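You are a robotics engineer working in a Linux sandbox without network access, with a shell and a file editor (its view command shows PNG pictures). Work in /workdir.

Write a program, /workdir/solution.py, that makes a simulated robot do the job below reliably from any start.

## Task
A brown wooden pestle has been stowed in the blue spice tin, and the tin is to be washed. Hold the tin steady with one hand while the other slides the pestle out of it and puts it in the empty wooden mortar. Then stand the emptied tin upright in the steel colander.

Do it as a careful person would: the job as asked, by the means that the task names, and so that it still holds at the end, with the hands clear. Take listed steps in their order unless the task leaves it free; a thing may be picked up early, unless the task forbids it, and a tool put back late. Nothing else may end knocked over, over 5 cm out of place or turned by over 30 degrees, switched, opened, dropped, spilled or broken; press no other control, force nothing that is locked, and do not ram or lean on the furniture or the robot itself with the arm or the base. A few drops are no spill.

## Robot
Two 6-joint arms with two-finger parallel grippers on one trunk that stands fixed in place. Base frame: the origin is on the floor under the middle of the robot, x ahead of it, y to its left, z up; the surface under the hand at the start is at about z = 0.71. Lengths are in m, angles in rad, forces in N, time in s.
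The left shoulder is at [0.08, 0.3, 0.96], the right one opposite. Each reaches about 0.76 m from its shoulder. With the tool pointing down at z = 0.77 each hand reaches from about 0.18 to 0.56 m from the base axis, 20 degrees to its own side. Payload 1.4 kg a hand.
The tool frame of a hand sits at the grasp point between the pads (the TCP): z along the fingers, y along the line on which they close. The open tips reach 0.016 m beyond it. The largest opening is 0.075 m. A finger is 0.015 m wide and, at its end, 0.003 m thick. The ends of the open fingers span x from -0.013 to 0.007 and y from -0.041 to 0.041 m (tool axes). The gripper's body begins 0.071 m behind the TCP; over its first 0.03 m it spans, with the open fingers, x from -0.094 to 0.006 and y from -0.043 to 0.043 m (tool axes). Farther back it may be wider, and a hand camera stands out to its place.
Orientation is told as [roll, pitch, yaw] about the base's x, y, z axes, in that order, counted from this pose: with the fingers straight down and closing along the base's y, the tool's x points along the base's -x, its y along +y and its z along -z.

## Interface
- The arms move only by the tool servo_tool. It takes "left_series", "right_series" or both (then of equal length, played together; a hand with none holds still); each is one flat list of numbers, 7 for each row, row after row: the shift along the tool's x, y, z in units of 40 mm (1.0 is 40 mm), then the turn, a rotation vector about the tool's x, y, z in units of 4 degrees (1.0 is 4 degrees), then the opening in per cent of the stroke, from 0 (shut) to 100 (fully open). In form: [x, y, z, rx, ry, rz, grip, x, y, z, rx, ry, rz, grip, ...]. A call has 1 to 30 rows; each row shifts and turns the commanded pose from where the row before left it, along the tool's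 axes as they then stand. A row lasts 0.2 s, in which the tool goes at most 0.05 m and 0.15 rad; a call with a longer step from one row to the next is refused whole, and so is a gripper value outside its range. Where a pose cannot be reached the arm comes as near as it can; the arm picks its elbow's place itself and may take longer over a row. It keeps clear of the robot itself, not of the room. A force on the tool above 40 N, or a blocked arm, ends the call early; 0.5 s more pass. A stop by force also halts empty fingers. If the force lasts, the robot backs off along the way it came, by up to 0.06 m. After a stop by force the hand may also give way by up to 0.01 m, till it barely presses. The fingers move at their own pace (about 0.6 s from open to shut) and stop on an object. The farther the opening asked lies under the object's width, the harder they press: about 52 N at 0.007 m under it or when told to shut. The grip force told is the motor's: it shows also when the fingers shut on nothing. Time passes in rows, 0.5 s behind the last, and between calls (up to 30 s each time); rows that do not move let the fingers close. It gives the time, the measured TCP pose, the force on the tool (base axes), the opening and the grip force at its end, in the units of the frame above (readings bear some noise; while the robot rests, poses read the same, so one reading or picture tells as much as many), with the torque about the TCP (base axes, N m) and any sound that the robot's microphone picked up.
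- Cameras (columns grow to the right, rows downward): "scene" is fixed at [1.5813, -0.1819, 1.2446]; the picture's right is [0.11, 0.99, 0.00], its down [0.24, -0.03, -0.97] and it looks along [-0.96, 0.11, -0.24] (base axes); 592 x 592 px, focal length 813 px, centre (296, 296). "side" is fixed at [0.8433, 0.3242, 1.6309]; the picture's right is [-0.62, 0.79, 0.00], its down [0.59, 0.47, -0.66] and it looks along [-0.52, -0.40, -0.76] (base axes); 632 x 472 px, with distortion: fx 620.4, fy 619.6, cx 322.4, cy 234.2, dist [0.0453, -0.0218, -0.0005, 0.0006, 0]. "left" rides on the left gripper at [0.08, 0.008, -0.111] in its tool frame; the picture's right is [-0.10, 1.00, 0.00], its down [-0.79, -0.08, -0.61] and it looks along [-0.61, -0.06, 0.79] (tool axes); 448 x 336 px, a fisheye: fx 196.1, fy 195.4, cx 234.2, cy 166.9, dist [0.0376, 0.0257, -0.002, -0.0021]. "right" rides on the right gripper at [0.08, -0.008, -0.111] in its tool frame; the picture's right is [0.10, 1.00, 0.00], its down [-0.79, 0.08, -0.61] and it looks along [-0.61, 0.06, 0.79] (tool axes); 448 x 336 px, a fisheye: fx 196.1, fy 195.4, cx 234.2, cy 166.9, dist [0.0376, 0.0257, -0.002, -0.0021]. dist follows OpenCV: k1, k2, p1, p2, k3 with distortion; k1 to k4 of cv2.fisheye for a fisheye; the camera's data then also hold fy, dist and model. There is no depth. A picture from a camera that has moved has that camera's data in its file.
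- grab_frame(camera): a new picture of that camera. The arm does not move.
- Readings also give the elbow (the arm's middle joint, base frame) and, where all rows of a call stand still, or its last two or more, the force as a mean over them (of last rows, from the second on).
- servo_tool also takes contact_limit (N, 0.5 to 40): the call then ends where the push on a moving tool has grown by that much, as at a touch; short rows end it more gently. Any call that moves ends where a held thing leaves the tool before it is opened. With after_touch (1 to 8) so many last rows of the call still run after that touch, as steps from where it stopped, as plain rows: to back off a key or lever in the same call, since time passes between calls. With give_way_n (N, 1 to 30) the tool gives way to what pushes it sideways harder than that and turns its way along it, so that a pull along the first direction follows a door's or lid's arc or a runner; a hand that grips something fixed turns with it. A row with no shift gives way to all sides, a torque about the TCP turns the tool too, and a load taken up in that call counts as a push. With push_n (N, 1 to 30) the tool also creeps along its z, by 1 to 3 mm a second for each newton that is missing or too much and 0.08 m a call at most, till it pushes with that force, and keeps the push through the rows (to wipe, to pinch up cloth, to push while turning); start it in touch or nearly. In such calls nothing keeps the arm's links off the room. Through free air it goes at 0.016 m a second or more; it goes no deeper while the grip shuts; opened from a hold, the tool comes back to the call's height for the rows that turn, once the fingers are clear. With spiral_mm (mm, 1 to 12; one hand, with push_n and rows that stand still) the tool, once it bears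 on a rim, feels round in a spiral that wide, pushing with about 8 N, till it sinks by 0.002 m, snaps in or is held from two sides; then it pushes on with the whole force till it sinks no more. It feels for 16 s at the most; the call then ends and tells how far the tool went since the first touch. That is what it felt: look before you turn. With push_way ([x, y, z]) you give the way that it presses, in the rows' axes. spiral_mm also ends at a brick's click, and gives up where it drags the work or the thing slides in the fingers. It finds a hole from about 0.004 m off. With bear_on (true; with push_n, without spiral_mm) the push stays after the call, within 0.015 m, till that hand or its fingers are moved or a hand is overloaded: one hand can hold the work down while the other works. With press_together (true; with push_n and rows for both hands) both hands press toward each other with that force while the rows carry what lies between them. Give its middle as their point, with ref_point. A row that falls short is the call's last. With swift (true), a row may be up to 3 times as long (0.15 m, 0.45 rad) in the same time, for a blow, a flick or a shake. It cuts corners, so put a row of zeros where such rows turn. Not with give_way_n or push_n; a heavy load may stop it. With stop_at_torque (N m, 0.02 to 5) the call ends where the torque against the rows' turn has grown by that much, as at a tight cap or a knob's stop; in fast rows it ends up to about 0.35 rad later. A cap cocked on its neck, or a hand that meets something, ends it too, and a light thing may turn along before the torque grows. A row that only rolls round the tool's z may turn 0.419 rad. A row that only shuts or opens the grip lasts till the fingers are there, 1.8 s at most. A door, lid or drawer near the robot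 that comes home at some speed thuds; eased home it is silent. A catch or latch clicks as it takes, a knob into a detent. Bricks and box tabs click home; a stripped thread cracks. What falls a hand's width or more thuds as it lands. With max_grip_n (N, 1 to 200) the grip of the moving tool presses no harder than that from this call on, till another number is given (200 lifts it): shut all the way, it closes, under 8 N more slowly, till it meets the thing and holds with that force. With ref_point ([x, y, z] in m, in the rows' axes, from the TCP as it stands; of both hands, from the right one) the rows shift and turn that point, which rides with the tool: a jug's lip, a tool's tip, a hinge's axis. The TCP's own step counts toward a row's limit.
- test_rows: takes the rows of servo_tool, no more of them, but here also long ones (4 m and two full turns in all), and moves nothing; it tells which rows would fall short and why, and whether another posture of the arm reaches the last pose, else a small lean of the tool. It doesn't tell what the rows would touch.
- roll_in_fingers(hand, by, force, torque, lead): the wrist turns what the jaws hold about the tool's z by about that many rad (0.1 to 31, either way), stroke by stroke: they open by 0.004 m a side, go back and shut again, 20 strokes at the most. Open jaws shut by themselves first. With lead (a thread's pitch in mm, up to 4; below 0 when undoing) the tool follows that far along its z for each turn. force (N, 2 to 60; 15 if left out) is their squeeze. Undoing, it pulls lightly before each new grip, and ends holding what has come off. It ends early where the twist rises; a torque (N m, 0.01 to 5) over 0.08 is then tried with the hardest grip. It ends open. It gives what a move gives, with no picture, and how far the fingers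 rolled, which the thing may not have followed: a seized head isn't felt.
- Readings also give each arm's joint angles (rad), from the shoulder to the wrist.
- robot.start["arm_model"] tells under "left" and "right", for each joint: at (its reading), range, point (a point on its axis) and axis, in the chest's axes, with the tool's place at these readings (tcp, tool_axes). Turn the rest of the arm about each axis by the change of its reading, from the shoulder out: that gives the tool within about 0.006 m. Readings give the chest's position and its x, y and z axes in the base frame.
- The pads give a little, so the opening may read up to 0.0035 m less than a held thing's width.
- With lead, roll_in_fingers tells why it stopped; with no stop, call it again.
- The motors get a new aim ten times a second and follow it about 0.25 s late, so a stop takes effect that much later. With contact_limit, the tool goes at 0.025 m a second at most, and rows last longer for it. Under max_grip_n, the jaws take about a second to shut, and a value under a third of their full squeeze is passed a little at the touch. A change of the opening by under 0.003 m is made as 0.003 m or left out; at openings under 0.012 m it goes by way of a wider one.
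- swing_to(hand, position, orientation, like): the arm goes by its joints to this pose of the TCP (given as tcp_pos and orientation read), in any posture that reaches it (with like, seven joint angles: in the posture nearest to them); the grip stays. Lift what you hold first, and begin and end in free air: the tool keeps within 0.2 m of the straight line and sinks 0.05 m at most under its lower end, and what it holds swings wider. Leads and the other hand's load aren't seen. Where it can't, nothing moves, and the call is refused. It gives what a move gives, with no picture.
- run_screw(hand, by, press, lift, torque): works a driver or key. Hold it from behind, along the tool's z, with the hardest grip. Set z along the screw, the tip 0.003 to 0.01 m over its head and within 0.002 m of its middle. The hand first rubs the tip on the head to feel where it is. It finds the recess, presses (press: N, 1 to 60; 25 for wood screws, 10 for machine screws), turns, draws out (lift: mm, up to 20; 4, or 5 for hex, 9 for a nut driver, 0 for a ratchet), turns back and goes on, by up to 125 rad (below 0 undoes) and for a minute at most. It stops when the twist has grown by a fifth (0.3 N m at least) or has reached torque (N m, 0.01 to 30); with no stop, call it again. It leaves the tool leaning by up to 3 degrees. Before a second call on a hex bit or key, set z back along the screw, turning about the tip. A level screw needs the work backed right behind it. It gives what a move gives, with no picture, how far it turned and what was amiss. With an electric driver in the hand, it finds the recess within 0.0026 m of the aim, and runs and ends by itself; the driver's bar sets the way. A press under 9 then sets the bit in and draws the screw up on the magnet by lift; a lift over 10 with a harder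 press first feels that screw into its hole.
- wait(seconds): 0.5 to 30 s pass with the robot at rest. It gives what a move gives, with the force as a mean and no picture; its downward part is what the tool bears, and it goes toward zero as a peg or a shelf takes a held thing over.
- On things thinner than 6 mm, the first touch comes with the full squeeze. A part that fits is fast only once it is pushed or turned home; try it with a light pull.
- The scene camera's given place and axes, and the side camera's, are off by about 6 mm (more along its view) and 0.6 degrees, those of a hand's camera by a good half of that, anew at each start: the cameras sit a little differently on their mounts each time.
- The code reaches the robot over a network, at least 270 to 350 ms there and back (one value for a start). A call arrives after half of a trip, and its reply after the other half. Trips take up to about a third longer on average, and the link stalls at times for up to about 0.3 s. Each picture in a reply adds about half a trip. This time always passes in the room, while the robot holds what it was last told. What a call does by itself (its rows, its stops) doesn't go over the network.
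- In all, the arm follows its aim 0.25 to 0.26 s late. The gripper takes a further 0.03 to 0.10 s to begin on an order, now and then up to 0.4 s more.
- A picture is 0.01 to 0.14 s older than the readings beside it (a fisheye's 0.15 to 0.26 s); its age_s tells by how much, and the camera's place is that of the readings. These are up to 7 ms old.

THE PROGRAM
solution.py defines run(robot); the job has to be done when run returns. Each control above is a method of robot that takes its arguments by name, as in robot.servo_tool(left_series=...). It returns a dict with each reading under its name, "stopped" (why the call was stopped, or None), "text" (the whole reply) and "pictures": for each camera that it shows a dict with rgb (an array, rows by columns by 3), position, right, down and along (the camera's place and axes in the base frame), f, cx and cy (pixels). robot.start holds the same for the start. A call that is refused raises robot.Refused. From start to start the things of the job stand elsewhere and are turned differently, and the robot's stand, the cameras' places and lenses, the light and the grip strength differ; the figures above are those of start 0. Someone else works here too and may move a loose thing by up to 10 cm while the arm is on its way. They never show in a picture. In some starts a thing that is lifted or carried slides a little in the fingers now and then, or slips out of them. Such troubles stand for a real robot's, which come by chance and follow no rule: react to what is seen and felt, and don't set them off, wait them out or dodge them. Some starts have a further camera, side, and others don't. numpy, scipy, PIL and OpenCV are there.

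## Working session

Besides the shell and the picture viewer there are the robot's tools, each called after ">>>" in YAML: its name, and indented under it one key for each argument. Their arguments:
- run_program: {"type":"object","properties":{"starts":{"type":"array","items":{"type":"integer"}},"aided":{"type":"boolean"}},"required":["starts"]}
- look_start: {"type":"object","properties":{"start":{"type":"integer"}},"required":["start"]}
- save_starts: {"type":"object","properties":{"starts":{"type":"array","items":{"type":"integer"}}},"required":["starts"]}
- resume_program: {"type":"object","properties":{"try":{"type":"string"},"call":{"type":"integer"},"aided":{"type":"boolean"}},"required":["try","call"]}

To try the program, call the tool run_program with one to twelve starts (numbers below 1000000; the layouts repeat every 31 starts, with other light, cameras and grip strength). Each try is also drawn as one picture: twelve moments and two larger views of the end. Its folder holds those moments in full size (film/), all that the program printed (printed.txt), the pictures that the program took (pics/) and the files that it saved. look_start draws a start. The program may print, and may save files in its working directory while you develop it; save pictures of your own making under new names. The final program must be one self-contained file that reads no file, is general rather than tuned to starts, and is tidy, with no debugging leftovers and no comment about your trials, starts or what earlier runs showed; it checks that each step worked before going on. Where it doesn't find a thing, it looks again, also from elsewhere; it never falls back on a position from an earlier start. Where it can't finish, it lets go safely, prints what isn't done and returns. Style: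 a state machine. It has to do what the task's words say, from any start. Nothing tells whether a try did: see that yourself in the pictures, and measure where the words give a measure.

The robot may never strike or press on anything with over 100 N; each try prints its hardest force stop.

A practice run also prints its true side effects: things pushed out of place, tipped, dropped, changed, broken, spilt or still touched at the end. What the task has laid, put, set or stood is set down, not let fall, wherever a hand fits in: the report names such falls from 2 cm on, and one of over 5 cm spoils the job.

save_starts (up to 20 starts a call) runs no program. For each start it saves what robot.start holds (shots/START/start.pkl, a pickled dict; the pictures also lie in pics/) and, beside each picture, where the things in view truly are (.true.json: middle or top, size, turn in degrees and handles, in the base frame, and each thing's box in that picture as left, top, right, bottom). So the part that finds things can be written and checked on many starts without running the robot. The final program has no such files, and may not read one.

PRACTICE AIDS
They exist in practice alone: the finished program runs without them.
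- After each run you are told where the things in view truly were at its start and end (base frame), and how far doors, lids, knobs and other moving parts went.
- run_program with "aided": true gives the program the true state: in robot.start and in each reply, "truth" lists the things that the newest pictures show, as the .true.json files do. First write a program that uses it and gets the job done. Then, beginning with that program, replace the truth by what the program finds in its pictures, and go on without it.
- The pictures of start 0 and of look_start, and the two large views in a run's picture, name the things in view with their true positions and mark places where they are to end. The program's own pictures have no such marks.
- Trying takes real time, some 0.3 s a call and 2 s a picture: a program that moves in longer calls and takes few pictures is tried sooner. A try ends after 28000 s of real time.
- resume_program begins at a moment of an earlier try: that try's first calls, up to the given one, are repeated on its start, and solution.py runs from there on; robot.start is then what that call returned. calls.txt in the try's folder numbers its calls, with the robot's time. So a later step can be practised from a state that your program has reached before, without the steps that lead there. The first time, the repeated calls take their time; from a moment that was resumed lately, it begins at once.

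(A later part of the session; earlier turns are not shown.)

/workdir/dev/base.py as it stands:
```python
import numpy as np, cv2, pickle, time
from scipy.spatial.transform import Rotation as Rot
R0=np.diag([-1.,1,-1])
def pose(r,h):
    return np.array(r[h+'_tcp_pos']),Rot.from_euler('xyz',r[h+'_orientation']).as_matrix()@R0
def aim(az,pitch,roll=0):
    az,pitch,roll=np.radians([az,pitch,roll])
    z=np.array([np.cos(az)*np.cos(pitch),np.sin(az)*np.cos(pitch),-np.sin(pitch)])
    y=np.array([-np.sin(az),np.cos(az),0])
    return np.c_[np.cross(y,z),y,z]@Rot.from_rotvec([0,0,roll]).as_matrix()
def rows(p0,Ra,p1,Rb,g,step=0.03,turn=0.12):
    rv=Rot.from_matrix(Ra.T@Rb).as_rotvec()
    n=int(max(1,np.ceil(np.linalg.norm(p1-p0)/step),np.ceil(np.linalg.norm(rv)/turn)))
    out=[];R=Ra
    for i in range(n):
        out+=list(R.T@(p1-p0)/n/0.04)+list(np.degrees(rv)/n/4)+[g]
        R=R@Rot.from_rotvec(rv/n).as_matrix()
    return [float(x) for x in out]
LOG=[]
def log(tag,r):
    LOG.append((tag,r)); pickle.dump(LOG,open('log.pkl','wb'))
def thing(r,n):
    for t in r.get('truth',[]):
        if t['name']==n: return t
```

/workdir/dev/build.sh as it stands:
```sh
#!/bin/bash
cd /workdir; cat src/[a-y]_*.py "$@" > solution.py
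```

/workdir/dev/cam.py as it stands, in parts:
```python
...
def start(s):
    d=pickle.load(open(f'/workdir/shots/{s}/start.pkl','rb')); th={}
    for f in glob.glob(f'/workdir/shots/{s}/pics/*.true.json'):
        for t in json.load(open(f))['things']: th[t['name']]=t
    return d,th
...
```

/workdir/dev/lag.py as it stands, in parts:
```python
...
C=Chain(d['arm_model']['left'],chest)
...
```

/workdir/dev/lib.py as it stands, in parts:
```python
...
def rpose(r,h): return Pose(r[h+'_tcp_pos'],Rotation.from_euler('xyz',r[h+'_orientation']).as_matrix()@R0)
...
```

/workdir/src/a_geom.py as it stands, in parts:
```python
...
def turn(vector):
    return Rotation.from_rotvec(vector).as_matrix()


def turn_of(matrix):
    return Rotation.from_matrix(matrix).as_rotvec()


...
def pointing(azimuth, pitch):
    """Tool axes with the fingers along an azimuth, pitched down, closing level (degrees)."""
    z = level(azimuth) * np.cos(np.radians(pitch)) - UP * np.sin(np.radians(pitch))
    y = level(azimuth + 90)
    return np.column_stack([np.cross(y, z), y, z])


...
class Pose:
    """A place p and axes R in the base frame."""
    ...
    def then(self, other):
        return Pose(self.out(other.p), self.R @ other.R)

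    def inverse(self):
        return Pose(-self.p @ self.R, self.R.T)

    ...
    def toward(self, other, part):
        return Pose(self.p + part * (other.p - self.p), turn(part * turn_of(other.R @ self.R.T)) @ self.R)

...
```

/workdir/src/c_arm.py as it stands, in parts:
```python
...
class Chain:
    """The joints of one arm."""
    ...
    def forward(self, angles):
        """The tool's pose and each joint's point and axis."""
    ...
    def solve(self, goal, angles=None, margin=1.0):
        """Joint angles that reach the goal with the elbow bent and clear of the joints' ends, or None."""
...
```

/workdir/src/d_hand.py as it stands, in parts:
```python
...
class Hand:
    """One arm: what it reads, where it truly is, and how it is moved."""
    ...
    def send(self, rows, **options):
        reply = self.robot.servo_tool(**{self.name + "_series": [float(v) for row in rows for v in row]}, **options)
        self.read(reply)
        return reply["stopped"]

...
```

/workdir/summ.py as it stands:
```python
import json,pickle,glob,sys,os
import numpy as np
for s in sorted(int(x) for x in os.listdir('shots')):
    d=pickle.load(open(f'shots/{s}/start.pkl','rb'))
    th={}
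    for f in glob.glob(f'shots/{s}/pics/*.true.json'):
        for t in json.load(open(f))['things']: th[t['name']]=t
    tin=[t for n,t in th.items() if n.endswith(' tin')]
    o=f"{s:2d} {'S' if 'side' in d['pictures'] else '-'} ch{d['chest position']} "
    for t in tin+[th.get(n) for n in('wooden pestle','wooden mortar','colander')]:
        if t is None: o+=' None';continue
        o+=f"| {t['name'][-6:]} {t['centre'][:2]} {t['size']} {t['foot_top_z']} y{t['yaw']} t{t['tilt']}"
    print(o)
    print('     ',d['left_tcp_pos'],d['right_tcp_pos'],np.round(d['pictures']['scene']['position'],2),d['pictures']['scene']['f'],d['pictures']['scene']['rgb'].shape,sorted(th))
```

```bash
cd /workdir; cat dev/feas2.py; cat dev/feas.py; python3 summ.py | head -40; cat runs/005_start19/printed.txt | head -70
```

```text
from lib import *
from scipy.spatial.distance import cdist
def gap_rev(balls,foot,outline):
    q=np.column_stack([np.hypot(*(balls[:,:2]-foot[:2]).T),balls[:,2]-foot[2]])
    a=np.array(outline[:-1]);b=np.array(outline[1:]);e=b-a
    t=np.clip(((q[:,None]-a)*e).sum(-1)/(e*e).sum(-1),0,1)
    d=np.linalg.norm(q[:,None]-a-t[...,None]*e,axis=-1).min(1)
    ins=(q[:,1]<a[:,1].max())&(q[:,0]<np.interp(q[:,1],a[1:,1],a[1:,0]))
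    return (np.where(ins,-d,d)-balls[:,3]).min()
COL=[(0,0),(0.06,0),(0.06,0.02),(0.09,0.05),(0.11,0.085),(0.118,0.114),(0.15,0.115),(0.15,0.125),(0,0.125)]
MOR=[(0,0),(0.055,0),(0.07,0.035),(0.078,0.09),(0.076,0.103),(0,0.103)]
def gap(A,B): return (cdist(A[:,:3],B[:,:3])-A[:,3,None]-B[:,3]).min()
HB=hand_balls(); HR=hand_balls(0.065); print(len(HB))

for s in range(31):
    d,th=start(s); chest=Pose(d['chest position'],np.transpose(d['chest axes']))
    CL,CR=[Chain(d['arm_model'][h],chest) for h in HANDS]
    tin,mor,col=[np.r_[th[n]['centre'][:2],TABLE] for n in('anise tin','wooden mortar','colander')]
    Ls=[];Rs=[]
    for az in range(-70,31,10):
        for z in(0.80,0.81,0.82,0.83,0.85):
            P=Pose([*tin[:2],z],pointing(az,14)).shifted(-0.006*level(az)); S=P.shifted(-0.05*level(az))
            q=CL.solve(P)
            if q is None or CL.solve(S,q) is None: continue
            B=np.vstack([placed(HB,P),CL.balls(q)]); A=np.vstack([B,placed(HB,S),placed(HB,S.shifted(0.03*UP)),placed(HB,S.shifted(0.06*UP))])
            Ls.append((az,z,min(gap_rev(A,col,COL),gap_rev(A,mor,MOR),(A[:,2]-A[:,3]).min()-TABLE),B))
    for az in range(10,101,10):
        for pitch in(20,25,30,35,40,45):
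            P=Pose([*tin[:2],0.918],pointing(az,pitch)); S=P.shifted(-0.05*P.axis)
            q=CR.solve(P)
            if q is None: continue
            B=np.vstack([placed(HR,P),CR.balls(q),placed(HR,S)])
            Rs.append((az,pitch,min(gap_rev(B,col,COL),gap_rev(B,mor,MOR)),B))
    res=[(min(l[2],r[2],gap(l[3],r[3])),l[0],l[1],r[0],r[1],round(l[2]*1000)) for l in Ls if l[2]>0.0 for r in Rs if r[2]>0 and r[0]-l[0]>=40]
    res.sort(reverse=True)
    b10=[x for x in res if x[3]-x[1]>=70]
    print(s,tin[:2],[(round(x[0]*1000),)+x[1:] for x in res[:2]+b10[:1]])
from lib import *
from scipy.spatial.distance import cdist
def gap_rev(balls,foot,outline):
    q=np.column_stack([np.hypot(*(balls[:,:2]-foot[:2]).T),balls[:,2]-foot[2]])
    a=np.array(outline[:-1]);b=np.array(outline[1:]);e=b-a
    t=np.clip(((q[:,None]-a)*e).sum(-1)/(e*e).sum(-1),0,1)
    d=np.linalg.norm(q[:,None]-a-t[...,None]*e,axis=-1).min(1)
    ins=(q[:,1]<a[:,1].max())&(q[:,0]<np.interp(q[:,1],a[1:,1],a[1:,0]))
    return (np.where(ins,-d,d)-balls[:,3]).min()
COL=[(0,0),(0.06,0),(0.06,0.02),(0.09,0.05),(0.11,0.085),(0.118,0.114),(0.15,0.115),(0.15,0.125),(0,0.125)]
MOR=[(0,0),(0.055,0),(0.07,0.035),(0.078,0.09),(0.076,0.103),(0,0.103)]
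def gap(A,B): return (cdist(A[:,:3],B[:,:3])-A[:,3,None]-B[:,3]).min()
HB=hand_balls(); HR=hand_balls(0.065); print(len(HB))
for s in range(31):
    d,th=start(s); chest=Pose(d['chest position'],np.transpose(d['chest axes']))
    CL,CR=[Chain(d['arm_model'][h],chest) for h in HANDS]
    tin,mor,col=[np.r_[th[n]['centre'][:2],TABLE] for n in('anise tin','wooden mortar','colander')]
    Ls=[];Rs=[]
    for az in range(-70,31,10):
        for z in(0.79,0.81,0.83,0.85):
            P=Pose([*tin[:2],z],pointing(az,10)); S=P.shifted(-0.055*level(az))
            q=CL.solve(P)
            if q is None or CL.solve(S,q) is None: continue
            B=np.vstack([placed(HB,P),CL.balls(q)]); A=np.vstack([B,placed(HB,S),placed(HB,S.shifted(0.03*UP)),placed(HB,S.shifted(0.06*UP))])
            Ls.append((az,z,min(gap_rev(A,col,COL),gap_rev(A,mor,MOR),(A[:,2]-A[:,3]).min()-TABLE),B))
    for az in range(10,101,10):
        for pitch in(10,20,30):
            P=Pose([*tin[:2],0.912],pointing(az,pitch)); S=P.shifted(-0.05*P.axis)
            q=CR.solve(P)
            if q is None or CR.solve(P.shifted(0.185*UP),q) is None: continue
            B=np.vstack([placed(HR,P),CR.balls(q),placed(HR,S)])
            Rs.append((az,pitch,min(gap_rev(B,col,COL),gap_rev(B,mor,MOR)),B))
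    res=[(min(l[2],r[2],gap(l[3],r[3])),l[0],l[1],r[0],r[1]) for l in Ls if l[2]>0.0 for r in Rs if r[2]>0 and r[0]-l[0]>=70]
    res.sort(reverse=True)
    b10=[x for x in res if x[4]==10]
    print(s,tin[:2],'R az max',max(r[0] for r in Rs),[(round(x[0]*1000),)+x[1:] for x in res[:3]+b10[:1]])
 0 S ch[-0.0001, -0.0, 0.9601] | se tin [0.54, -0.045] [0.072, 0.072, 0.16] [0.71, 0.87] y-90.0 t0| pestle [0.54, -0.045] [0.046, 0.045, 0.224] [0.714, 0.938] y-90.0 t0| mortar [0.514, -0.242] [0.156, 0.152, 0.103] [0.71, 0.813] y46.0 t0| lander [0.443, 0.179] [0.3, 0.236, 0.125] [0.71, 0.835] y-178.0 t0
      [0.3979, 0.3, 0.8853] [0.398, -0.2998, 0.8847] [ 1.58 -0.18  1.24] 813.3 (592, 592, 3) ['anise tin', 'bottle cap', 'clay pot', 'colander', 'fish sauce bottle', 'jar lid', 'salt jar', 'sugar jar', 'tin lid', 'wind guard', 'wooden mortar', 'wooden pestle']
 1 S ch[-0.0001, -0.0001, 0.9602] | se tin [0.674, 0.0] [0.072, 0.072, 0.16] [0.71, 0.87] y-90.0 t0| pestle [0.674, 0.0] [0.046, 0.045, 0.224] [0.714, 0.938] y-90.0 t0| mortar [0.611, -0.189] [0.156, 0.152, 0.103] [0.71, 0.813] y62.0 t0| lander [0.511, 0.244] [0.3, 0.236, 0.125] [0.71, 0.835] y-99.0 t0
      [0.3999, 0.3001, 0.8856] [0.3981, -0.3001, 0.8845] [ 1.23 -0.34  1.24] 724.8 (592, 592, 3) ['anise tin', 'clay pot', 'colander', 'tin lid', 'wind guard', 'wooden mortar', 'wooden pestle']
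 2 S ch[-0.0001, -0.0001, 0.9601] | se tin [0.59, -0.062] [0.072, 0.072, 0.16] [0.71, 0.87] y-90.0 t0| pestle [0.59, -0.062] [0.046, 0.045, 0.224] [0.714, 0.938] y-90.0 t0| mortar [0.63, -0.314] [0.156, 0.152, 0.103] [0.71, 0.813] y-4.0 t0| lander [0.486, 0.251] [0.3, 0.236, 0.125] [0.71, 0.835] y-161.0 t0
      [0.3079, 0.3021, 1.033] [0.2339, -0.139, 1.034] [0.97 0.74 1.28] 566.2 (592, 592, 3) ['anise tin', 'colander', 'wooden mortar', 'wooden pestle']
 3 S ch[-0.0, 0.0, 0.96] | se tin [0.662, -0.05] [0.072, 0.072, 0.16] [0.71, 0.87] y-90.0 t0| pestle [0.662, -0.05] [0.046, 0.045, 0.224] [0.714, 0.938] y-90.0 t0| mortar [0.591, -0.285] [0.156, 0.152, 0.103] [0.71, 0.813] y0.0 t0| lander [0.622, 0.18] [0.3, 0.236, 0.125] [0.71, 0.835] y-90.0 t0
      [0.3997, 0.2982, 0.8856] [0.3984, -0.3028, 0.8847] [1.11 0.56 1.2 ] 636.8 (592, 592, 3) ['anise tin', 'colander', 'tin lid', 'wooden mortar', 'wooden pestle']
 4 S ch[-0.0, 0.0001, 0.9599] | se tin [0.56, 0.0] [0.072, 0.072, 0.16] [0.71, 0.87] y-90.0 t0| pestle [0.56, 0.0] [0.046, 0.045, 0.224] [0.714, 0.938] y-90.0 t0| mortar [0.601, -0.299] [0.156, 0.152, 0.103] [0.71, 0.813] y-128.0 t0| lander [0.477, 0.236] [0.3, 0.236, 0.125] [0.71, 0.835] y104.0 t0
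      [0.3971, 0.2999, 0.8851] [0.398, -0.2995, 0.8845] [1.3  0.34 1.26] 498.4 (592, 592, 3) ['anise tin', 'bottle cap', 'clay pot', 'colander', 'fish sauce bottle', 'jar lid', 'salt jar', 'sugar jar', 'tin lid', 'wind guard', 'wooden mortar', 'wooden pestle']
 5 S ch[0.0001, -0.0001, 0.9599] | se tin [0.63, 0.0] [0.072, 0.072, 0.16] [0.71, 0.87] y-90.0 t0| pestle [0.63, 0.0] [0.046, 0.045, 0.224] [0.714, 0.938] y-90.0 t0| mortar [0.613, -0.217] [0.156, 0.152, 0.103] [0.71, 0.813] y99.0 t0| lander [0.488, 0.232] [0.3, 0.236, 0.125] [0.71, 0.835] y2.0 t0
      [0.3987, 0.3004, 0.8857] [0.3979, -0.2997, 0.8844] [ 1.13 -0.54  1.12] 696.6 (592, 592, 3) ['anise tin', 'clay pot', 'colander', 'tin lid', 'wind guard', 'wooden mortar', 'wooden pestle']
 6 S ch[0.0001, -0.0003, 0.9601] | se tin [0.54, -0.093] [0.072, 0.072, 0.16] [0.71, 0.87] y-90.0 t0| pestle [0.54, -0.093] [0.046, 0.045, 0.224] [0.714, 0.938] y-90.0 t0| mortar [0.506, -0.252] [0.156, 0.152, 0.103] [0.71, 0.813] y2.0 t0| lander [0.452, 0.215] [0.3, 0.236, 0.125] [0.71, 0.835] y-68.0 t0
      [0.3058, 0.3002, 1.0337] [0.2329, -0.1404, 1.0341] [-0.1  -0.64  1.2 ] 579.5 (592, 592, 3) ['anise tin', 'colander', 'wooden mortar', 'wooden pestle']
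 7 S ch[0.0, -0.0001, 0.96] | se tin [0.636, 0.0] [0.072, 0.072, 0.16] [0.71, 0.87] y-90.0 t0| pestle [0.636, 0.0] [0.046, 0.045, 0.224] [0.714, 0.938] y-90.0 t0| mortar [0.492, -0.195] [0.156, 0.152, 0.103] [0.71, 0.813] y126.0 t0| lander [0.499, 0.331] [0.3, 0.236, 0.125] [0.71, 0.835] y136.0 t0
      [0.3975, 0.2973, 0.8844] [0.3983, -0.2994, 0.8836] [1.34 0.16 1.2 ] 534.4 (592, 592, 3) ['anise tin', 'clay pot', 'colander', 'tin lid', 'wind guard', 'wooden mortar', 'wooden pestle']
 8 S ch[0.0, 0.0001, 0.96] | se tin [0.64, -0.108] [0.072, 0.072, 0.16] [0.71, 0.87] y-90.0 t0| pestle [0.64, -0.108] [0.046, 0.045, 0.224] [0.714, 0.938] y-90.0 t0| mortar [0.511, -0.277] [0.156, 0.152, 0.103] [0.71, 0.813] y58.0 t0| lander [0.575, 0.113] [0.3, 0.236, 0.125] [0.71, 0.835] y96.0 t0
      [0.3059, 0.2999, 1.0336] [0.2258, -0.1504, 1.0343] [1.16 0.81 1.45] 813.3 (592, 592, 3) ['anise tin', 'colander', 'wooden mortar', 'wooden pestle']
 9 S ch[0.0, 0.0001, 0.96] | se tin [0.676, 0.0] [0.072, 0.072, 0.16] [0.71, 0.87] y-90.0 t0| pestle [0.676, 0.0] [0.046, 0.045, 0.224] [0.714, 0.938] y-90.0 t0| mortar [0.723, -0.307] [0.156, 0.152, 0.103] [0.71, 0.813] y179.0 t0| lander [0.594, 0.256] [0.3, 0.236, 0.125] [0.71, 0.835] y-81.0 t0
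      [0.3965, 0.3009, 0.887] [0.3978, -0.3026, 0.8844] [ 0.79 -0.83  1.29] 611.6 (592, 592, 3) ['anise tin', 'clay pot', 'colander', 'tin lid', 'wind guard', 'wooden mortar', 'wooden pestle']
10 S ch[-0.0, -0.0001, 0.9599] | se tin [0.554, 0.0] [0.072, 0.072, 0.16] [0.71, 0.87] y-90.0 t0| pestle [0.554, 0.0] [0.046, 0.045, 0.224] [0.714, 0.938] y-90.0 t0| mortar [0.517, -0.148] [0.156, 0.152, 0.103] [0.71, 0.813] y11.0 t0| lander [0.514, 0.23] [0.3, 0.236, 0.125] [0.71, 0.835] y-90.0 t0
      [0.2358, 0.1396, 1.0344] [0.3973, -0.3006, 0.8841] [0.61 0.79 1.23] 697.5 (592, 592, 3) ['anise tin', 'bottle cap', 'clay pot', 'colander', 'fish sauce bottle', 'jar lid', 'salt jar', 'sugar jar', 'tin lid', 'wind guard', 'wooden mortar', 'wooden pestle']
11 S ch[-0.0001, 0.0002, 0.96] | se tin [0.54, -0.024] [0.072, 0.072, 0.16] [0.71, 0.87] y-90.0 t0| pestle [0.54, -0.024] [0.046, 0.045, 0.224] [0.714, 0.938] y-90.0 t0| mortar [0.586, -0.261] [0.156, 0.152, 0.103] [0.71, 0.813] y71.0 t0| lander [0.45, 0.175] [0.3, 0.236, 0.125] [0.71, 0.835] y-5.0 t0
      [0.3973, 0.3001, 0.8848] [0.2391, -0.1356, 1.0374] [ 0.22 -0.87  1.12] 615.9 (592, 592, 3) ['anise tin', 'colander', 'wooden mortar', 'wooden pestle']
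12 S ch[0.0001, 0.0001, 0.9601] | se tin [0.609, 0.0] [0.072, 0.072, 0.16] [0.71, 0.87] y-90.0 t0| pestle [0.609, 0.0] [0.046, 0.045, 0.224] [0.714, 0.938] y-90.0 t0| mortar [0.657, -0.336] [0.156, 0.152, 0.103] [0.71, 0.813] y-45.0 t0| lander [0.544, 0.359] [0.3, 0.236, 0.125] [0.71, 0.835] y-91.0 t0
      [0.3977, 0.3014, 0.8851] [0.3967, -0.2995, 0.8842] [ 1.31 -1.04  1.21] 813.3 (592, 592, 3) ['anise tin', 'bottle cap', 'colander', 'tin lid', 'wooden mortar', 'wooden pestle']
13 S ch[0.0, 0.0, 0.9601] | se tin [0.591, 0.0] [0.072, 0.072, 0.16] [0.71, 0.87] y-90.0 t0| pestle [0.591, 0.0] [0.046, 0.045, 0.224] [0.714, 0.938] y-90.0 t0| mortar [0.561, -0.197] [0.156, 0.152, 0.103] [0.71, 0.813] y0.0 t0| lander [0.472, 0.251] [0.3, 0.236, 0.125] [0.71, 0.835] y-170.0 t0
      [0.398, 0.3028, 0.8861] [0.3987, -0.303, 0.885] [1.57 0.07 1.35] 813.3 (592, 592, 3) ['anise tin', 'bottle cap', 'clay pot', 'colander', 'fish sauce bottle', 'jar lid', 'sugar jar', 'tin lid', 'wind guard', 'wooden mortar', 'wooden pestle']
14 S ch[-0.0001, -0.0, 0.96] | se tin [0.507, 0.0] [0.072, 0.072, 0.16] [0.71, 0.87] y-90.0 t0| pestle [0.507, 0.0] [0.046, 0.045, 0.224] [0.714, 0.938] y-90.0 t0| mortar [0.479, -0.184] [0.156, 0.152, 0.103] [0.71, 0.813] y140.0 t0| lander [0.467, 0.23] [0.3, 0.236, 0.125] [0.71, 0.835] y-90.0 t0
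      [0.3996, 0.2992, 0.8861] [0.3938, -0.3023, 0.8844] [ 1.17 -0.15  1.28] 662.0 (592, 592, 3) ['anise tin', 'bottle cap', 'clay pot', 'colander', 'fish sauce bottle', 'jar lid', 'salt jar', 'sugar jar', 'tin lid', 'wind guard', 'wooden mortar', 'wooden pestle']
15 S ch[-0.0, -0.0002, 0.9599] | se tin [0.453, 0.05] [0.072, 0.072, 0.16] [0.71, 0.87] y-90.0 t0| pestle [0.453, 0.05] [0.046, 0.045, 0.224] [0.714, 0.938] y-90.0 t0| mortar [0.528, -0.134] [0.156, 0.152, 0.103] [0.71, 0.813] y-178.0 t0| lander [0.395, 0.267] [0.3, 0.236, 0.125] [0.71, 0.835] y90.0 t0
      [0.2315, 0.1426, 1.0349] [0.3975, -0.2997, 0.8847] [0.02 0.76 1.25] 648.2 (592, 592, 3) ['anise tin', 'bottle cap', 'clay pot', 'colander', 'fish sauce bottle', 'gas stove', 'jar lid', 'salt jar', 'sugar jar', 'tin lid', 'wind guard', 'wooden mortar', 'wooden pestle']
16 S ch[0.0, 0.0001, 0.9601] | se tin [0.64, -0.153] [0.072, 0.072, 0.16] [0.71, 0.87] y-90.0 t0| pestle [0.64, -0.153] [0.046, 0.045, 0.224] [0.714, 0.938] y-90.0 t0| mortar [0.586, -0.385] [0.156, 0.152, 0.103] [0.71, 0.813] y118.0 t0| lander [0.583, 0.078] [0.3, 0.236, 0.125] [0.71, 0.835] y85.0 t0
      [0.306, 0.2985, 1.0329] [0.2664, -0.1989, 1.0342] [ 0.02 -0.85  1.19] 564.4 (592, 592, 3) ['anise tin', 'colander', 'wooden mortar', 'wooden pestle']
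17 S ch[0.0, -0.0001, 0.96] | se tin [0.501, 0.0] [0.072, 0.072, 0.16] [0.71, 0.87] y-90.0 t0| pestle [0.501, 0.0] [0.046, 0.045, 0.224] [0.714, 0.938] y-90.0 t0| mortar [0.456, -0.205] [0.156, 0.152, 0.103] [0.71, 0.813] y-154.0 t0| lander [0.4, 0.26] [0.3, 0.236, 0.125] [0.71, 0.835] y87.0 t0
      [0.396, 0.3021, 0.8858] [0.3975, -0.3, 0.8845] [ 0.7  -0.71  1.26] 620.3 (592, 592, 3) ['anise tin', 'bottle cap', 'clay pot', 'colander', 'fish sauce bottle', 'jar lid', 'salt jar', 'sugar jar', 'tin lid', 'wind guard', 'wooden mortar', 'wooden pestle']
18 S ch[-0.0, 0.0002, 0.9602] | se tin [0.59, -0.045] [0.072, 0.072, 0.16] [0.71, 0.87] y-90.0 t0| pestle [0.59, -0.045] [0.046, 0.045, 0.224] [0.714, 0.938] y-90.0 t0| mortar [0.625, -0.352] [0.156, 0.152, 0.103] [0.71, 0.813] y-101.0 t0| lander [0.529, 0.312] [0.3, 0.236, 0.125] [0.71, 0.835] y95.0 t0
      [0.3933, 0.3006, 0.8888] [0.3982, -0.2995, 0.8843] [0.61 1.29 1.3 ] 813.3 (592, 592, 3) ['anise tin', 'bottle cap', 'clay pot', 'colander', 'fish sauce bottle', 'jar lid', 'sugar jar', 'tin lid', 'wind guard', 'wooden mortar', 'wooden pestle']
19 S ch[-0.0001, -0.0, 0.96] | se tin [0.476, 0.0] [0.072, 0.072, 0.16] [0.71, 0.87] y-90.0 t0| pestle [0.476, 0.0] [0.046, 0.045, 0.224] [0.714, 0.938] y-90.0 t0| mortar [0.508, -0.176] [0.156, 0.152, 0.103] [0.71, 0.813] y17.0 t0| lander [0.436, 0.23] [0.3, 0.236, 0.125] [0.71, 0.835] y-90.0 t0
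      [0.3994, 0.2979, 0.885] [0.3984, -0.3008, 0.8845] [1.23 0.07 1.11] 571.3 (592, 592, 3) ['anise tin', 'bottle cap', 'clay pot', 'colander', 'fish sauce bottle', 'jar lid', 'salt jar', 'sugar jar', 'tin lid', 'wind guard', 'wooden mortar', 'wooden pestle']
{'tin': array([ 0.4762, -0.005 ,  0.71  ]), 'mortar': array([ 0.5082, -0.1793,  0.71  ]), 'colander': array([0.4365, 0.2228, 0.71  ])} ([0.476, 0.0, 0.79], 0)
go [0.5 0.4 0.2] [-0.  -0.1 -0.1] [-2.2  7.9  0.4] None
  look [17.3  3.4 -6.7] [2.6 4.7 0.8] [(29, 29), (21, 52), (18, 24)] tin in tool [-12.2  -8.4  44.1] ([0.476, 0.0, 0.79], 0) ([0.476, 0.0, 0.826], 0)
go [-2.6 -0.5 -0.8] [0.  0.1 0.1] [-1.3  1.4  4.4] None
  look [ 13.6   3.8 -12.6] [3.7 1.4 0.8] [(56, 83), (38, 51), (8, 43)] tin in tool [-12.6  -0.4  66.6] ([0.476, 0.0, 0.79], 0) ([0.476, 0.0, 0.826], 0)
go [ 1.5 -0.6  0.5] [ 0.2 -0.1 -0.1] [-2.5  3.1  2.1] None
  look [ 10.    2.9 -12.6] [3.6 0.5 0.9] [(63, 100), (51, 68), (12, 45)] tin in tool [-15.2   1.   65.9] ([0.476, 0.0, 0.79], 0) ([0.476, 0.0, 0.826], 0)
go [4.9 2.3 0.8] [-0.1  0.3  0.6] [ 0.8 -1.8 -5.3] None
  look [  9.    2.8 -14.3] [2.7 1.7 1.4] [(75, 100), (44, 68), (6, 46)] tin in tool [-17.6  -2.9  62.9] ([0.476, 0.0, 0.79], 0) ([0.476, 0.0, 0.826], 0)
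go [-7.4 -3.1 -1.1] [ 0.1 -0.3 -0.8] [-2.9  2.4  2.5] None
  look [ 10.5   2.8 -14.8] [2.7 2.5 0.8] [(75, 100), (36, 54), (11, 41)] tin in tool [-11.7   3.8  45.2] ([0.476, 0.0, 0.79], 0) ([0.476, 0.0, 0.826], 0)
go [ 2.3  1.7 -0.8] [-0.2  0.3  0.5] [-0.3  0.7  1.8] None
  look [  7.    3.1 -14.7] [2.8 1.2 2.1] [(59, 100), (40, 55), (3, 44)] tin in tool [-12.1  -3.8  52.3] ([0.476, 0.0, 0.79], 0) ([0.476, 0.0, 0.826], 0)
go [-0.3 -0.1  2.9] [-0.2 -0.5 -0.7] [-3.7  2.4  2.5] None
  look [  5.6   1.3 -15.5] [2.9 0.9 1.5] [(66, 100), (30, 45), (3, 38)] tin in tool [-6.3  1.7 27.1] ([0.476, 0.0, 0.79], 0) ([0.476, 0.0, 0.826], 0)
go [-0.  -0.5 -2. ] [0.4 0.1 0.3] [-1.3  1.7  0.6] None
  look [  8.7   3.8 -17. ] [ 2.5  1.  -0.7] [(64, 76), (27, 39), (3, 33)] tin in tool [-0.6 -1.3  2.4] ([0.476, 0.0, 0.79], 0) ([0.476, 0.0, 0.826], 0)
None 0.0706 16.2
  look [  8.3   3.5 -16.8] [ 2.4  0.6 -0.9] [(54, 69), (27, 38), (2, 33)] tin in tool [-0.6 -0.8  2.6] ([0.476, 0.0, 0.79], 0) ([0.476, 0.0, 0.826], 0)
0.0706
go [ 5.3  2.2 -0.9] [0.2 0.1 0.6] [ 2.6 -2.5 -3.6] None
  look [ 10.9   5.  -14.3] [2.9 1.6 1.2] [(72, 100), (43, 60), (12, 46)] tin in tool [-16.4  -5.2  61.1] ([0.475, 0.0, 0.79], 0) ([0.475, 0.0, 0.826], 0)
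go [-1.2  2.7 -0.7] [-0.3  0.3 -0. ] [ 0.9  2.5 -2.4] None
go [-3.4 -1.5  4.6] [ 0.3  0.  -0.1] [ 6.3 -4.4  1.9] None
  look [ 2.   3.4 -9.3] [2.  3.1 1.1] [(60, 100), (6, 43), (38, 39)] tin in tool [-113.3  -35.7   -0.5] ([0.475, 0.0, 0.79], 0) ([0.475, 0.0, 0.826], 0)
go [ 1.2 -0.8 -7.9] [-0.  -0.6  0.1] [-6.2  2.6 -2.3] None
   pestle top in tool [-101.6  -42.   -27.1] ([0.475, 0.0, 0.826], 0)
go [ 0.2  0.9 -1.1] [-0.6 -0.2 -0.1] [-9.8  5.3 -1.6] None
   pestle top in tool [-95.3 -43.6 -35. ] ([0.475, 0.0, 0.826], 0)
go [-1.7 -2.2  1.1] [ 0.8  0.1 -0.1] [-9.9  5.3 -2.4] None
   pestle top in tool [-88.2 -41.4 -36.7] ([0.475, 0.0, 0.826], 0)
go [-0.2  1.7 -1.3] [-0.6  0.  -0.1] [-9.8  5.4 -2.5] None
   pestle top in tool [-84.7 -44.4 -35.2] ([0.475, 0.0, 0.826], 0)
go [ 1.2 -1.4  1.4] [ 0.4 -0.   0.1] [-10.8   7.1  -3.3] None
   pestle top in tool [-81.2 -41.7 -37.1] ([0.475, 0.0, 0.826], 0)
go [ 0.   2.3 -0.5] [-0.3 -0.1 -0.1] [-8.2  4.9 -2.3] None
   pestle top in tool [-75.  -45.2 -35.6] ([0.475, 0.0, 0.826], 0)
go [-0.1 -2.7 -0.5] [ 0.4 -0.1 -0.1] [-6.7  4.8 -2.2] None
   pestle top in tool [-69.9 -40.6 -35.1] ([0.475, 0.0, 0.826], 0)
go [-0.3  1.9  0.3] [-0.3 -0.1 -0.2] [-6.2  4.  -2.3] None
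   pestle top in tool [-64.7 -44.9 -36.5] ([0.475, 0.0, 0.826], 0)
go [-0.6 -2.1 -0.8] [0.2 0.1 0.1] [-10.3   6.3  -3. ] None
   pestle top in tool [-59.4 -40.9 -35.1] ([0.477, -0.001, 0.826], 1)
go [-9.3  2.2 -0.6] [-0.2 -2.2  0.1] [-11.4   7.7  -4.1] None
   pestle top in tool [-47.1 -45.  -33.8] ([0.482, -0.004, 0.827], 5)Exception ignored on flushing sys.stdout:
BrokenPipeError: [Errno 32] Broken pipe
```

View /workdir/runs/005_start19/film.png

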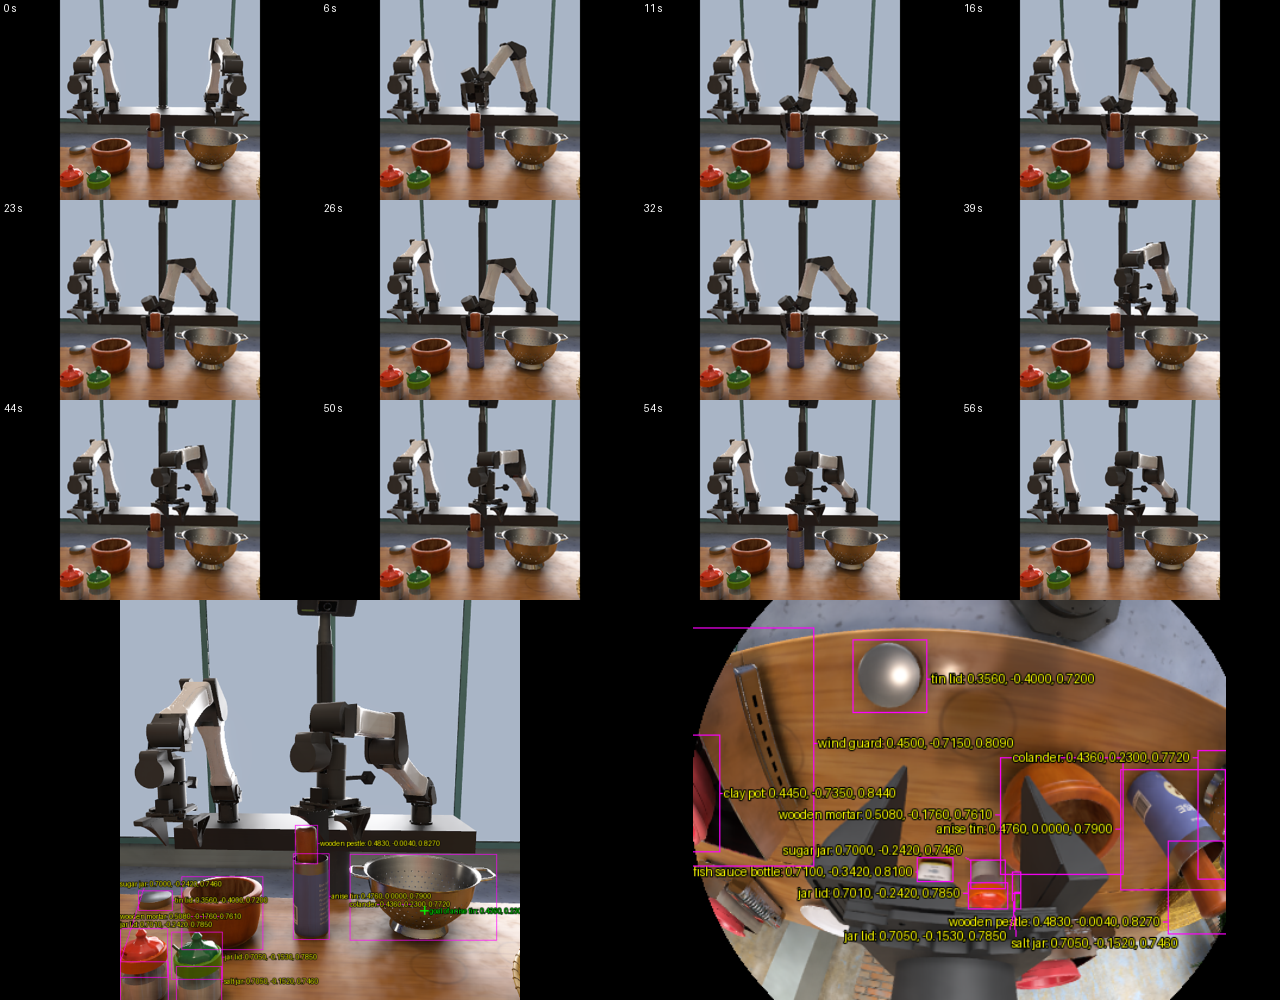

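```bash
cd /workdir/dev; cat lag.py; cat > lag2.py <<'E'
from lib import *
np.set_printoptions(linewidth=200,suppress=True,precision=1)
L=pickle.load(open(sys.argv[1],'rb')); h=sys.argv[2]
d=L[0][2]; chest=Pose(d['chest position'],np.transpose(d['chest axes'])); C=Chain(d['arm_model'][h],chest)
print(np.round(C.limits,2).tolist())
cmd=rpose(d,h); q=np.array(d[h+'_joint angles'])[C.used]; qc=q.copy(); last=q; lastc=q
for n,k,r in L[1:]:
    if h+'_series' in k:
        for row in np.reshape(k[h+'_series'],(-1,7)):
            cmd=cmd.then(Pose(row[:3]*0.04,turn(np.radians(4*row[3:6])))); qc=C.solve(cmd,qc,0)
    if h+'_joint angles' in r:
        q=np.array(r[h+'_joint angles'])[C.used]; qr=C.solve(rpose(r,h),q,0)
        print(n[:5],'%6.1f'%r['clock'],'dcmd',1000*(qc-lastc),'cmd-read',1000*(qc-qr),r['stopped']); lastc=qc
E
python3 lag2.py ../runs/005_start19/log.pkl left
```

```text
from lib import *
from base import aim
L=pickle.load(open('../runs/003_start0/log.pkl','rb'))
d=L[0][1]; chest=Pose(d['chest position'],np.transpose(d['chest axes']))
C=Chain(d['arm_model']['left'],chest)
R=aim(-15,20); dd=R[:,2]; P=np.array([0.54,-0.045,0.85])
cm=[Pose([0.40,0.28,1.02],aim(-10,60))]*3+[Pose(P-0.1*dd+[0,0,.1],R)]+[Pose(P-0.07*dd+0.002*k*R[:,1],R) for k in(0,1,2,3,4,5,4,3,2,1,0)]
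q=None
for c,(t,r) in zip(cm,L[1:]):
    q=C.solve(c,q); m=np.array(r['left_joint angles'])[C.used]
    f=C.forward(m)[0]
    print((q*1000).round(),((m-q)*1000).round(),((f.p-rpose(r,'left').p)*1000).round(1),'truth' in r and len(r['truth']))
[[-2.58, 3.02], [-1.54, 2.06], [0.03, 3.05], [-1.54, 1.54], [0.03, 3.11], [-2.06, 2.06]]
servo    5.6 dcmd [ 1033.2  -110.6   403.2 -1388.8  1161.9   432.3] cmd-read [  6.5   6.  -12.2   5.2   7.6   0.2] None
servo    7.9 dcmd [  50.6  305.5  123.3 -399.2   40.7   92.6] cmd-read [ 6.2 12.7 10.3 -9.2  8.  10.8] None
servo   10.4 dcmd [-29.7  85.9 -49.2  60.2 -61.5  99.4] cmd-read [-3.4  5.5 -6.8 18.9 -4.5 15.5] None
servo   12.2 dcmd [-12.8 -30.4  -9.6  45.9 -18.6  10.8] cmd-read [ -2.1 -19.9 -11.   21.2  -2.2  15.6] None
servo   14.3 dcmd [ -32.4   34.   -11.6 -120.9  -19.3 -111.9] cmd-read [-3.2 12.  -3.7 -5.5 -3.4  0.1] None
servo   16.1 dcmd [ 16.   23.   22.7 -25.4  34.1  -5.1] cmd-read [  5.1  13.   11.4 -21.6   9.   -6.9] None
servo   18.5 dcmd [-72.2   9.1 -49.  -26.3 -99.5 -55.1] cmd-read [-0.   1.2 -1.7  4.2 -7.8 -3.1] None
servo   20.7 dcmd [-55.   13.1 -53.5  47.3 -49.5 -29.5] cmd-read [-3.4  6.9 -8.3 18.2 -3.6 -0.1] None
servo   22.9 dcmd [0. 0. 0. 0. 0. 0.] cmd-read [-3.2  7.5 -4.3  8.8 -4.4 -3.8] None
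wait   25.4 dcmd [0. 0. 0. 0. 0. 0.] cmd-read [-2.9  7.3 -4.4  9.9 -3.3 -3. ] None
servo   28.1 dcmd [0. 0. 0. 0. 0. 0.] cmd-read [-3.1  6.7 -3.2  7.5 -5.3 -3.9] None
wait   29.5 dcmd [0. 0. 0. 0. 0. 0.] cmd-read [-2.9  6.6 -2.9  7.5 -5.1 -3.7] None
servo   32.0 dcmd [158.2 -79.1  67.5 206.3 183.1 225.4] cmd-read [  4.3 -17.7  -0.5  30.5  10.2  17.1] None
servo   34.8 dcmd [   1.  -431.7 -154.5  486.   -31.7  -73.1] cmd-read [  4.7  -3.1 -20.3   2.1  -4.8  -8.5] None
servo   39.1 dcmd [ -502.9   351.4  -702.5  1299.9 -1173.2  -598.9] cmd-read [ -3.5 -21.3   1.5   2.8  -3.6  -4.6] None
servo   41.6 dcmd [ -3.7  61.1 -92.   28.5  45.6  -4.4] cmd-read [ -4.6  13.1 -13.5   6.4   9.6  -4.3] None
servo   43.1 dcmd [ -1.5  43.5 -40.6   7.3   0.   -0. ] cmd-read [ -5.5  18.5 -18.    8.8   0.5  -5.7] None
servo   44.5 dcmd [ -0.7  30.5 -47.3  20.  -23.9  -1.2] cmd-read [-4.6  6.3 -1.5  2.3 -0.4 -5.3] None
servo   45.6 dcmd [  0.   15.6 -31.6  14.2  27.1  -0. ] cmd-read [-4.6  4.4  6.8 -4.5  3.7 -5.3] None
servo   46.9 dcmd [  0.   24.4 -37.4  12.  -23.9   0. ] cmd-read [-5.6 10.3 -8.8  5.  -4.1 -4.3] None
servo   48.2 dcmd [ -0.   37.7 -72.1  34.8  20.2  -0. ] cmd-read [ -1.8  12.8 -11.    6.3   4.2  -2.5] None
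servo   49.5 dcmd [ 11.   34.1 -59.   26.2 -19.7  11. ] cmd-read [  2.9  13.5 -10.3   5.9  -3.9   2.1] None
servo   50.9 dcmd [-13.   35.7 -62.7  28.1  19.9 -14.3] cmd-read [ -4.5  14.6 -13.4   9.2   4.3  -8.6] None
servo   52.2 dcmd [ 10.7  39.6 -74.1  35.9 -19.9   0. ] cmd-read [ 1.   4.8  7.8 -4.  -5.6 -8.8] None
servo   53.3 dcmd [-12.6  33.5 -59.5  24.   18.1   0. ] cmd-read [-5.2  0.2 23.  23.5  5.9 -2.5] None
```

```bash
cd /workdir/dev; cat > lag2.py <<'E'
from lib import *
np.set_printoptions(linewidth=220,suppress=True,precision=1,formatter={'float':lambda v:'%6.1f'%v})
L=pickle.load(open(sys.argv[1],'rb')); h=sys.argv[2]
d=L[0][2]; chest=Pose(d['chest position'],np.transpose(d['chest axes'])); C=Chain(d['arm_model'][h],chest)
cmd=rpose(d,h); q=np.array(d[h+'_joint angles'])[C.used]; qc=q.copy(); last=q; lastc=q
for n,k,r in L[1:]:
    rows=0
    if h+'_series' in k:
        for row in np.reshape(k[h+'_series'],(-1,7)):
            cmd=cmd.then(Pose(row[:3]*0.04,turn(np.radians(4*row[3:6])))); qc=C.solve(cmd,qc,0); rows+=1
    if h+'_joint angles' in r:
        q=np.array(r[h+'_joint angles'])[C.used]; f=C.forward(q)[0]; P=rpose(r,h)
        print(n[:2],'%2d %5.1f'%(rows,r['clock']),'dq',1000*(q-last),'c-q',1000*(qc-q),'fk-read',1000*(f.p-P.p)); lastc=qc; last=q
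E
python3 lag2.py ../runs/005_start19/log.pkl left; python3 - <<'E'
import pickle
L=pickle.load(open('/workdir/runs/005_start19/log.pkl','rb'))
for n,k,r in L[8:11]:
    if 'text' in r: print(n,r['text'][:900])
E
```

```text
se 17   5.6 dq [1028.0 -117.0  417.0 -1394.0 1154.0  433.0] c-q [   5.2    6.4  -13.8    5.2    7.9   -0.7] fk-read [  -0.6   -0.2   -0.4]
se  4   7.9 dq [  51.0  300.0  100.0 -386.0   42.0   82.0] c-q [   4.8   11.9    9.5   -8.0    6.6    9.9] fk-read [  -0.5   -0.1   -0.3]
se  5  10.4 dq [ -21.0   91.0  -34.0   37.0  -51.0   96.0] c-q [  -4.0    6.8   -5.8   15.2   -3.9   13.3] fk-read [  -0.1   -0.5    0.3]
se  1  12.2 dq [ -14.0   -4.0   -3.0   40.0  -19.0   10.0] c-q [  -2.8  -19.6  -12.3   21.0   -3.5   14.1] fk-read [  -0.4    0.3   -0.1]
se  3  14.3 dq [ -31.0    2.0  -21.0  -94.0  -19.0  -98.0] c-q [  -4.2   12.4   -2.9   -5.8   -3.7    0.2] fk-read [  -0.2   -0.5    0.4]
se  1  16.1 dq [   7.0   23.0    9.0   -9.0   23.0    4.0] c-q [   4.8   12.4   10.8  -22.3    7.4   -9.0] fk-read [  -0.3    0.3   -0.4]
se  4  18.5 dq [ -67.0   21.0  -37.0  -51.0  -84.0  -59.0] c-q [  -0.4    0.6   -1.2    2.4   -8.1   -5.1] fk-read [  -0.2   -0.1   -0.3]
se  3  20.7 dq [ -52.0    5.0  -45.0   35.0  -54.0  -32.0] c-q [  -3.4    8.7   -9.7   14.7   -3.7   -2.6] fk-read [  -0.3    0.4   -0.1]
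se  2  22.9 dq [   0.0    0.0   -4.0    4.0    0.0    0.0] c-q [  -3.4    8.7   -5.7   10.7   -3.7   -2.6] fk-read [  -0.1   -0.1    0.4]
wa  0  25.4 dq [   0.0    0.0    0.0    0.0    0.0    0.0] c-q [  -3.4    8.7   -5.7   10.7   -3.7   -2.6] fk-read [  -0.2    0.0    0.4]
se  2  28.1 dq [   0.0    2.0    0.0    1.0    0.0    0.0] c-q [  -3.4    6.7   -5.7    9.7   -3.7   -2.6] fk-read [  -0.5    0.1   -0.5]
wa  0  29.5 dq [   0.0    0.0    0.0    0.0    0.0    0.0] c-q [  -3.4    6.7   -5.7    9.7   -3.7   -2.6] fk-read [  -0.6    0.1   -0.5]
se  8  32.0 dq [ 150.0  -56.0   63.0  189.0  169.0  208.0] c-q [   4.8  -16.4   -1.2   27.0   10.4   14.8] fk-read [  -0.1    0.5   -0.0]
se  6  34.8 dq [   2.0 -445.0 -134.0  511.0  -14.0  -49.0] c-q [   3.8   -3.1  -21.7    2.0   -7.2   -9.3] fk-read [  -0.4    0.3   -0.3]
se 17  39.1 dq [-494.0  368.0 -725.0 1299.0 -1176.0 -602.0] c-q [  -5.1  -19.7    0.8    2.9   -4.4   -6.2] fk-read [  -0.4   -0.4    0.5]
se  4  41.6 dq [  -4.0   28.0  -78.0   26.0   31.0   -5.0] c-q [  -4.9   13.4  -13.2    5.4   10.1   -5.5] fk-read [  -0.3   -0.1    0.2]
se  3  43.1 dq [  -1.0   37.0  -33.0    3.0    9.0    0.0] c-q [  -5.4   19.9  -20.9    9.8    1.1   -5.6] fk-read [  -0.4    0.2   -0.1]
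se  2  44.5 dq [   0.0   41.0  -63.0   27.0  -21.0   -2.0] c-q [  -6.1    9.4   -5.2    2.7   -1.8   -4.8] fk-read [  -0.8   -0.0    0.4]
se  1  45.6 dq [  -2.0   20.0  -42.0   21.0   21.0    0.0] c-q [  -4.1    5.0    5.2   -4.0    4.3   -4.8] fk-read [  -0.2    0.2   -0.1]
se  2  46.9 dq [   2.0   19.0  -23.0    3.0  -16.0    0.0] c-q [  -6.1   10.4   -9.2    5.0   -3.5   -4.8] fk-read [  -0.3   -0.3   -0.0]
se  2  48.2 dq [  -4.0   35.0  -70.0   33.0   12.0   -2.0] c-q [  -2.1   13.1  -11.3    6.8    4.7   -2.8] fk-read [  -0.1   -0.2    0.1]
se  2  49.5 dq [   7.0   35.0  -61.0   28.0  -10.0    7.0] c-q [   1.9   12.1   -9.3    5.0   -5.0    1.2] fk-read [  -0.2   -0.2   -0.3]
se  2  50.9 dq [  -7.0   31.0  -56.0   23.0   10.0   -5.0] c-q [  -4.1   16.8  -16.0   10.1    4.9   -8.1] fk-read [  -0.1    0.2    0.3]
se  2  52.2 dq [   5.0   51.0  -97.0   49.0   -8.0    0.0] c-q [   1.6    5.4    6.9   -3.0   -7.0   -8.1] fk-read [   0.4    0.4    0.0]
se  1  53.3 dq [  -5.0   38.0  -74.0   -4.0    5.0   -7.0] c-q [  -6.0    0.8   21.4   24.9    6.2   -1.1] fk-read [  -0.1   -0.3   -0.1]
grab_frame taken
servo_tool clock: 14.3
left_tcp_pos: [0.4202, -0.0193, 0.8267]
left_orientation: [-0.295, -1.344, 0.438]
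left_wrist_force: [-2.9, 2.4, 2.5]
left_torque: [0.0, 0.01, 0.08]
left_grip_width: 0.075
left_grasp_force: 0.0
left_joint angles: [1.018, 0.74, 0.0, 2.084, -0.757, 2.674, 0.518]
left_elbow: [0.164, 0.1311, 1.155]
right_tcp_pos: [0.3984, -0.3007, 0.8845]
right_orientation: [-0.007, -0.005, 0.005]
right_wrist_force: [-0.1, -0.2, 0.4]
right_torque: [-0.02, 0.01, 0.03]
right_grip_width: 0.075
right_grasp_force: 0.0
right_joint angles: [0.002, 0.468, 0.0, 1.627, 1.042, 1.578, -0.005]
right_elbow: [0.199, -0.3001, 1.196]
left joints allow a turn about the tool's z of: [2.618, -1.571]
chest position: [-0.0001, -0.0, 0.96]
chest axes: [[1.0, 0.0, 0.0], [0.0, 1.0, 0.0], [0.0, 0.0, 1.0]]
grab_frame taken
```

```bash
cd /workdir/dev; cat > spy.py <<'E'

import pickle
LOG=[]
class Spy:
    def __init__(s,r): s.r=r; s.start=r.start; s.Refused=r.Refused; s.truth=r.start.get('truth'); LOG.append(('start',{},r.start))
    def __getattr__(s,n):
        f=getattr(s.r,n)
        def g(**k):
            r=f(**k); LOG.append((n,k,r)); s.truth=r.get('truth',s.truth); return r
        return g
    def true(s,n):
        for t in s.truth or []:
            if n in t['name'] and 'lid' not in t['name']: return t['centre'],t['tilt']
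def mm(v): return np.round(np.asarray(v)*1000,1)
def dg(R): return np.round(np.degrees(turn_of(R)),1)
def run(robot):
    robot=Spy(robot)
    try: exp(robot)
    finally: pickle.dump(LOG,open('log.pkl','wb'))
E
cat > x2.py <<'E'
def exp(robot):
    np.set_printoptions(linewidth=220,formatter={'float':lambda v:'%6.1f'%v})
    for h,G in(('left',Pose([0.52,0.1,1.05],pointing(0,14))),('right',Pose([0.52,-0.12,1.05],pointing(50,35)))):
        H=Hand(robot,h); C=H.chain; cmd=[H.reading]; 
        def to(P,n):
            rows=[];a=cmd[0];b=a
            for i in range(n):
                c=a.toward(P,(i+1)/n); s=b.inverse().then(c); b=c
                rows.append([*(s.p/0.04),*(np.degrees(turn_of(s.R))/4),100])
            cmd[0]=P; H.send(rows)
        home=H.reading
        to(Pose([0.38,np.sign(G.p[1])*0.28,1.03],pointing(0,65)),8); to(G,12)
        q0=C.solve(G); last=H.angles; off=np.zeros(6)
        print(h,q0*1000)
        for d,n in [(4,1)]*10+[(-4,1)]*18+[(4,1)]*10+[(20,1)]*2+[(-20,1)]*4+[(20,1)]*4+[(-20,4)]*4+[(20,4)]*4+[(-60,2),(-60,2),(60,2),(60,2),(-60,8),(-60,8),(60,8),(60,8)]:
            off=off+d/1000
            to(C.forward(q0+off)[0],n)
            print('%3d %d'%(d,n),'dq',1000*(H.angles-last),'c-q',1000*(q0+off-H.angles)); last=H.angles
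        to(Pose([0.38,np.sign(G.p[1])*0.28,1.03],pointing(0,65)),12)
E
./build.sh dev/spy.py dev/x2.py
```

```text
(no output)
```

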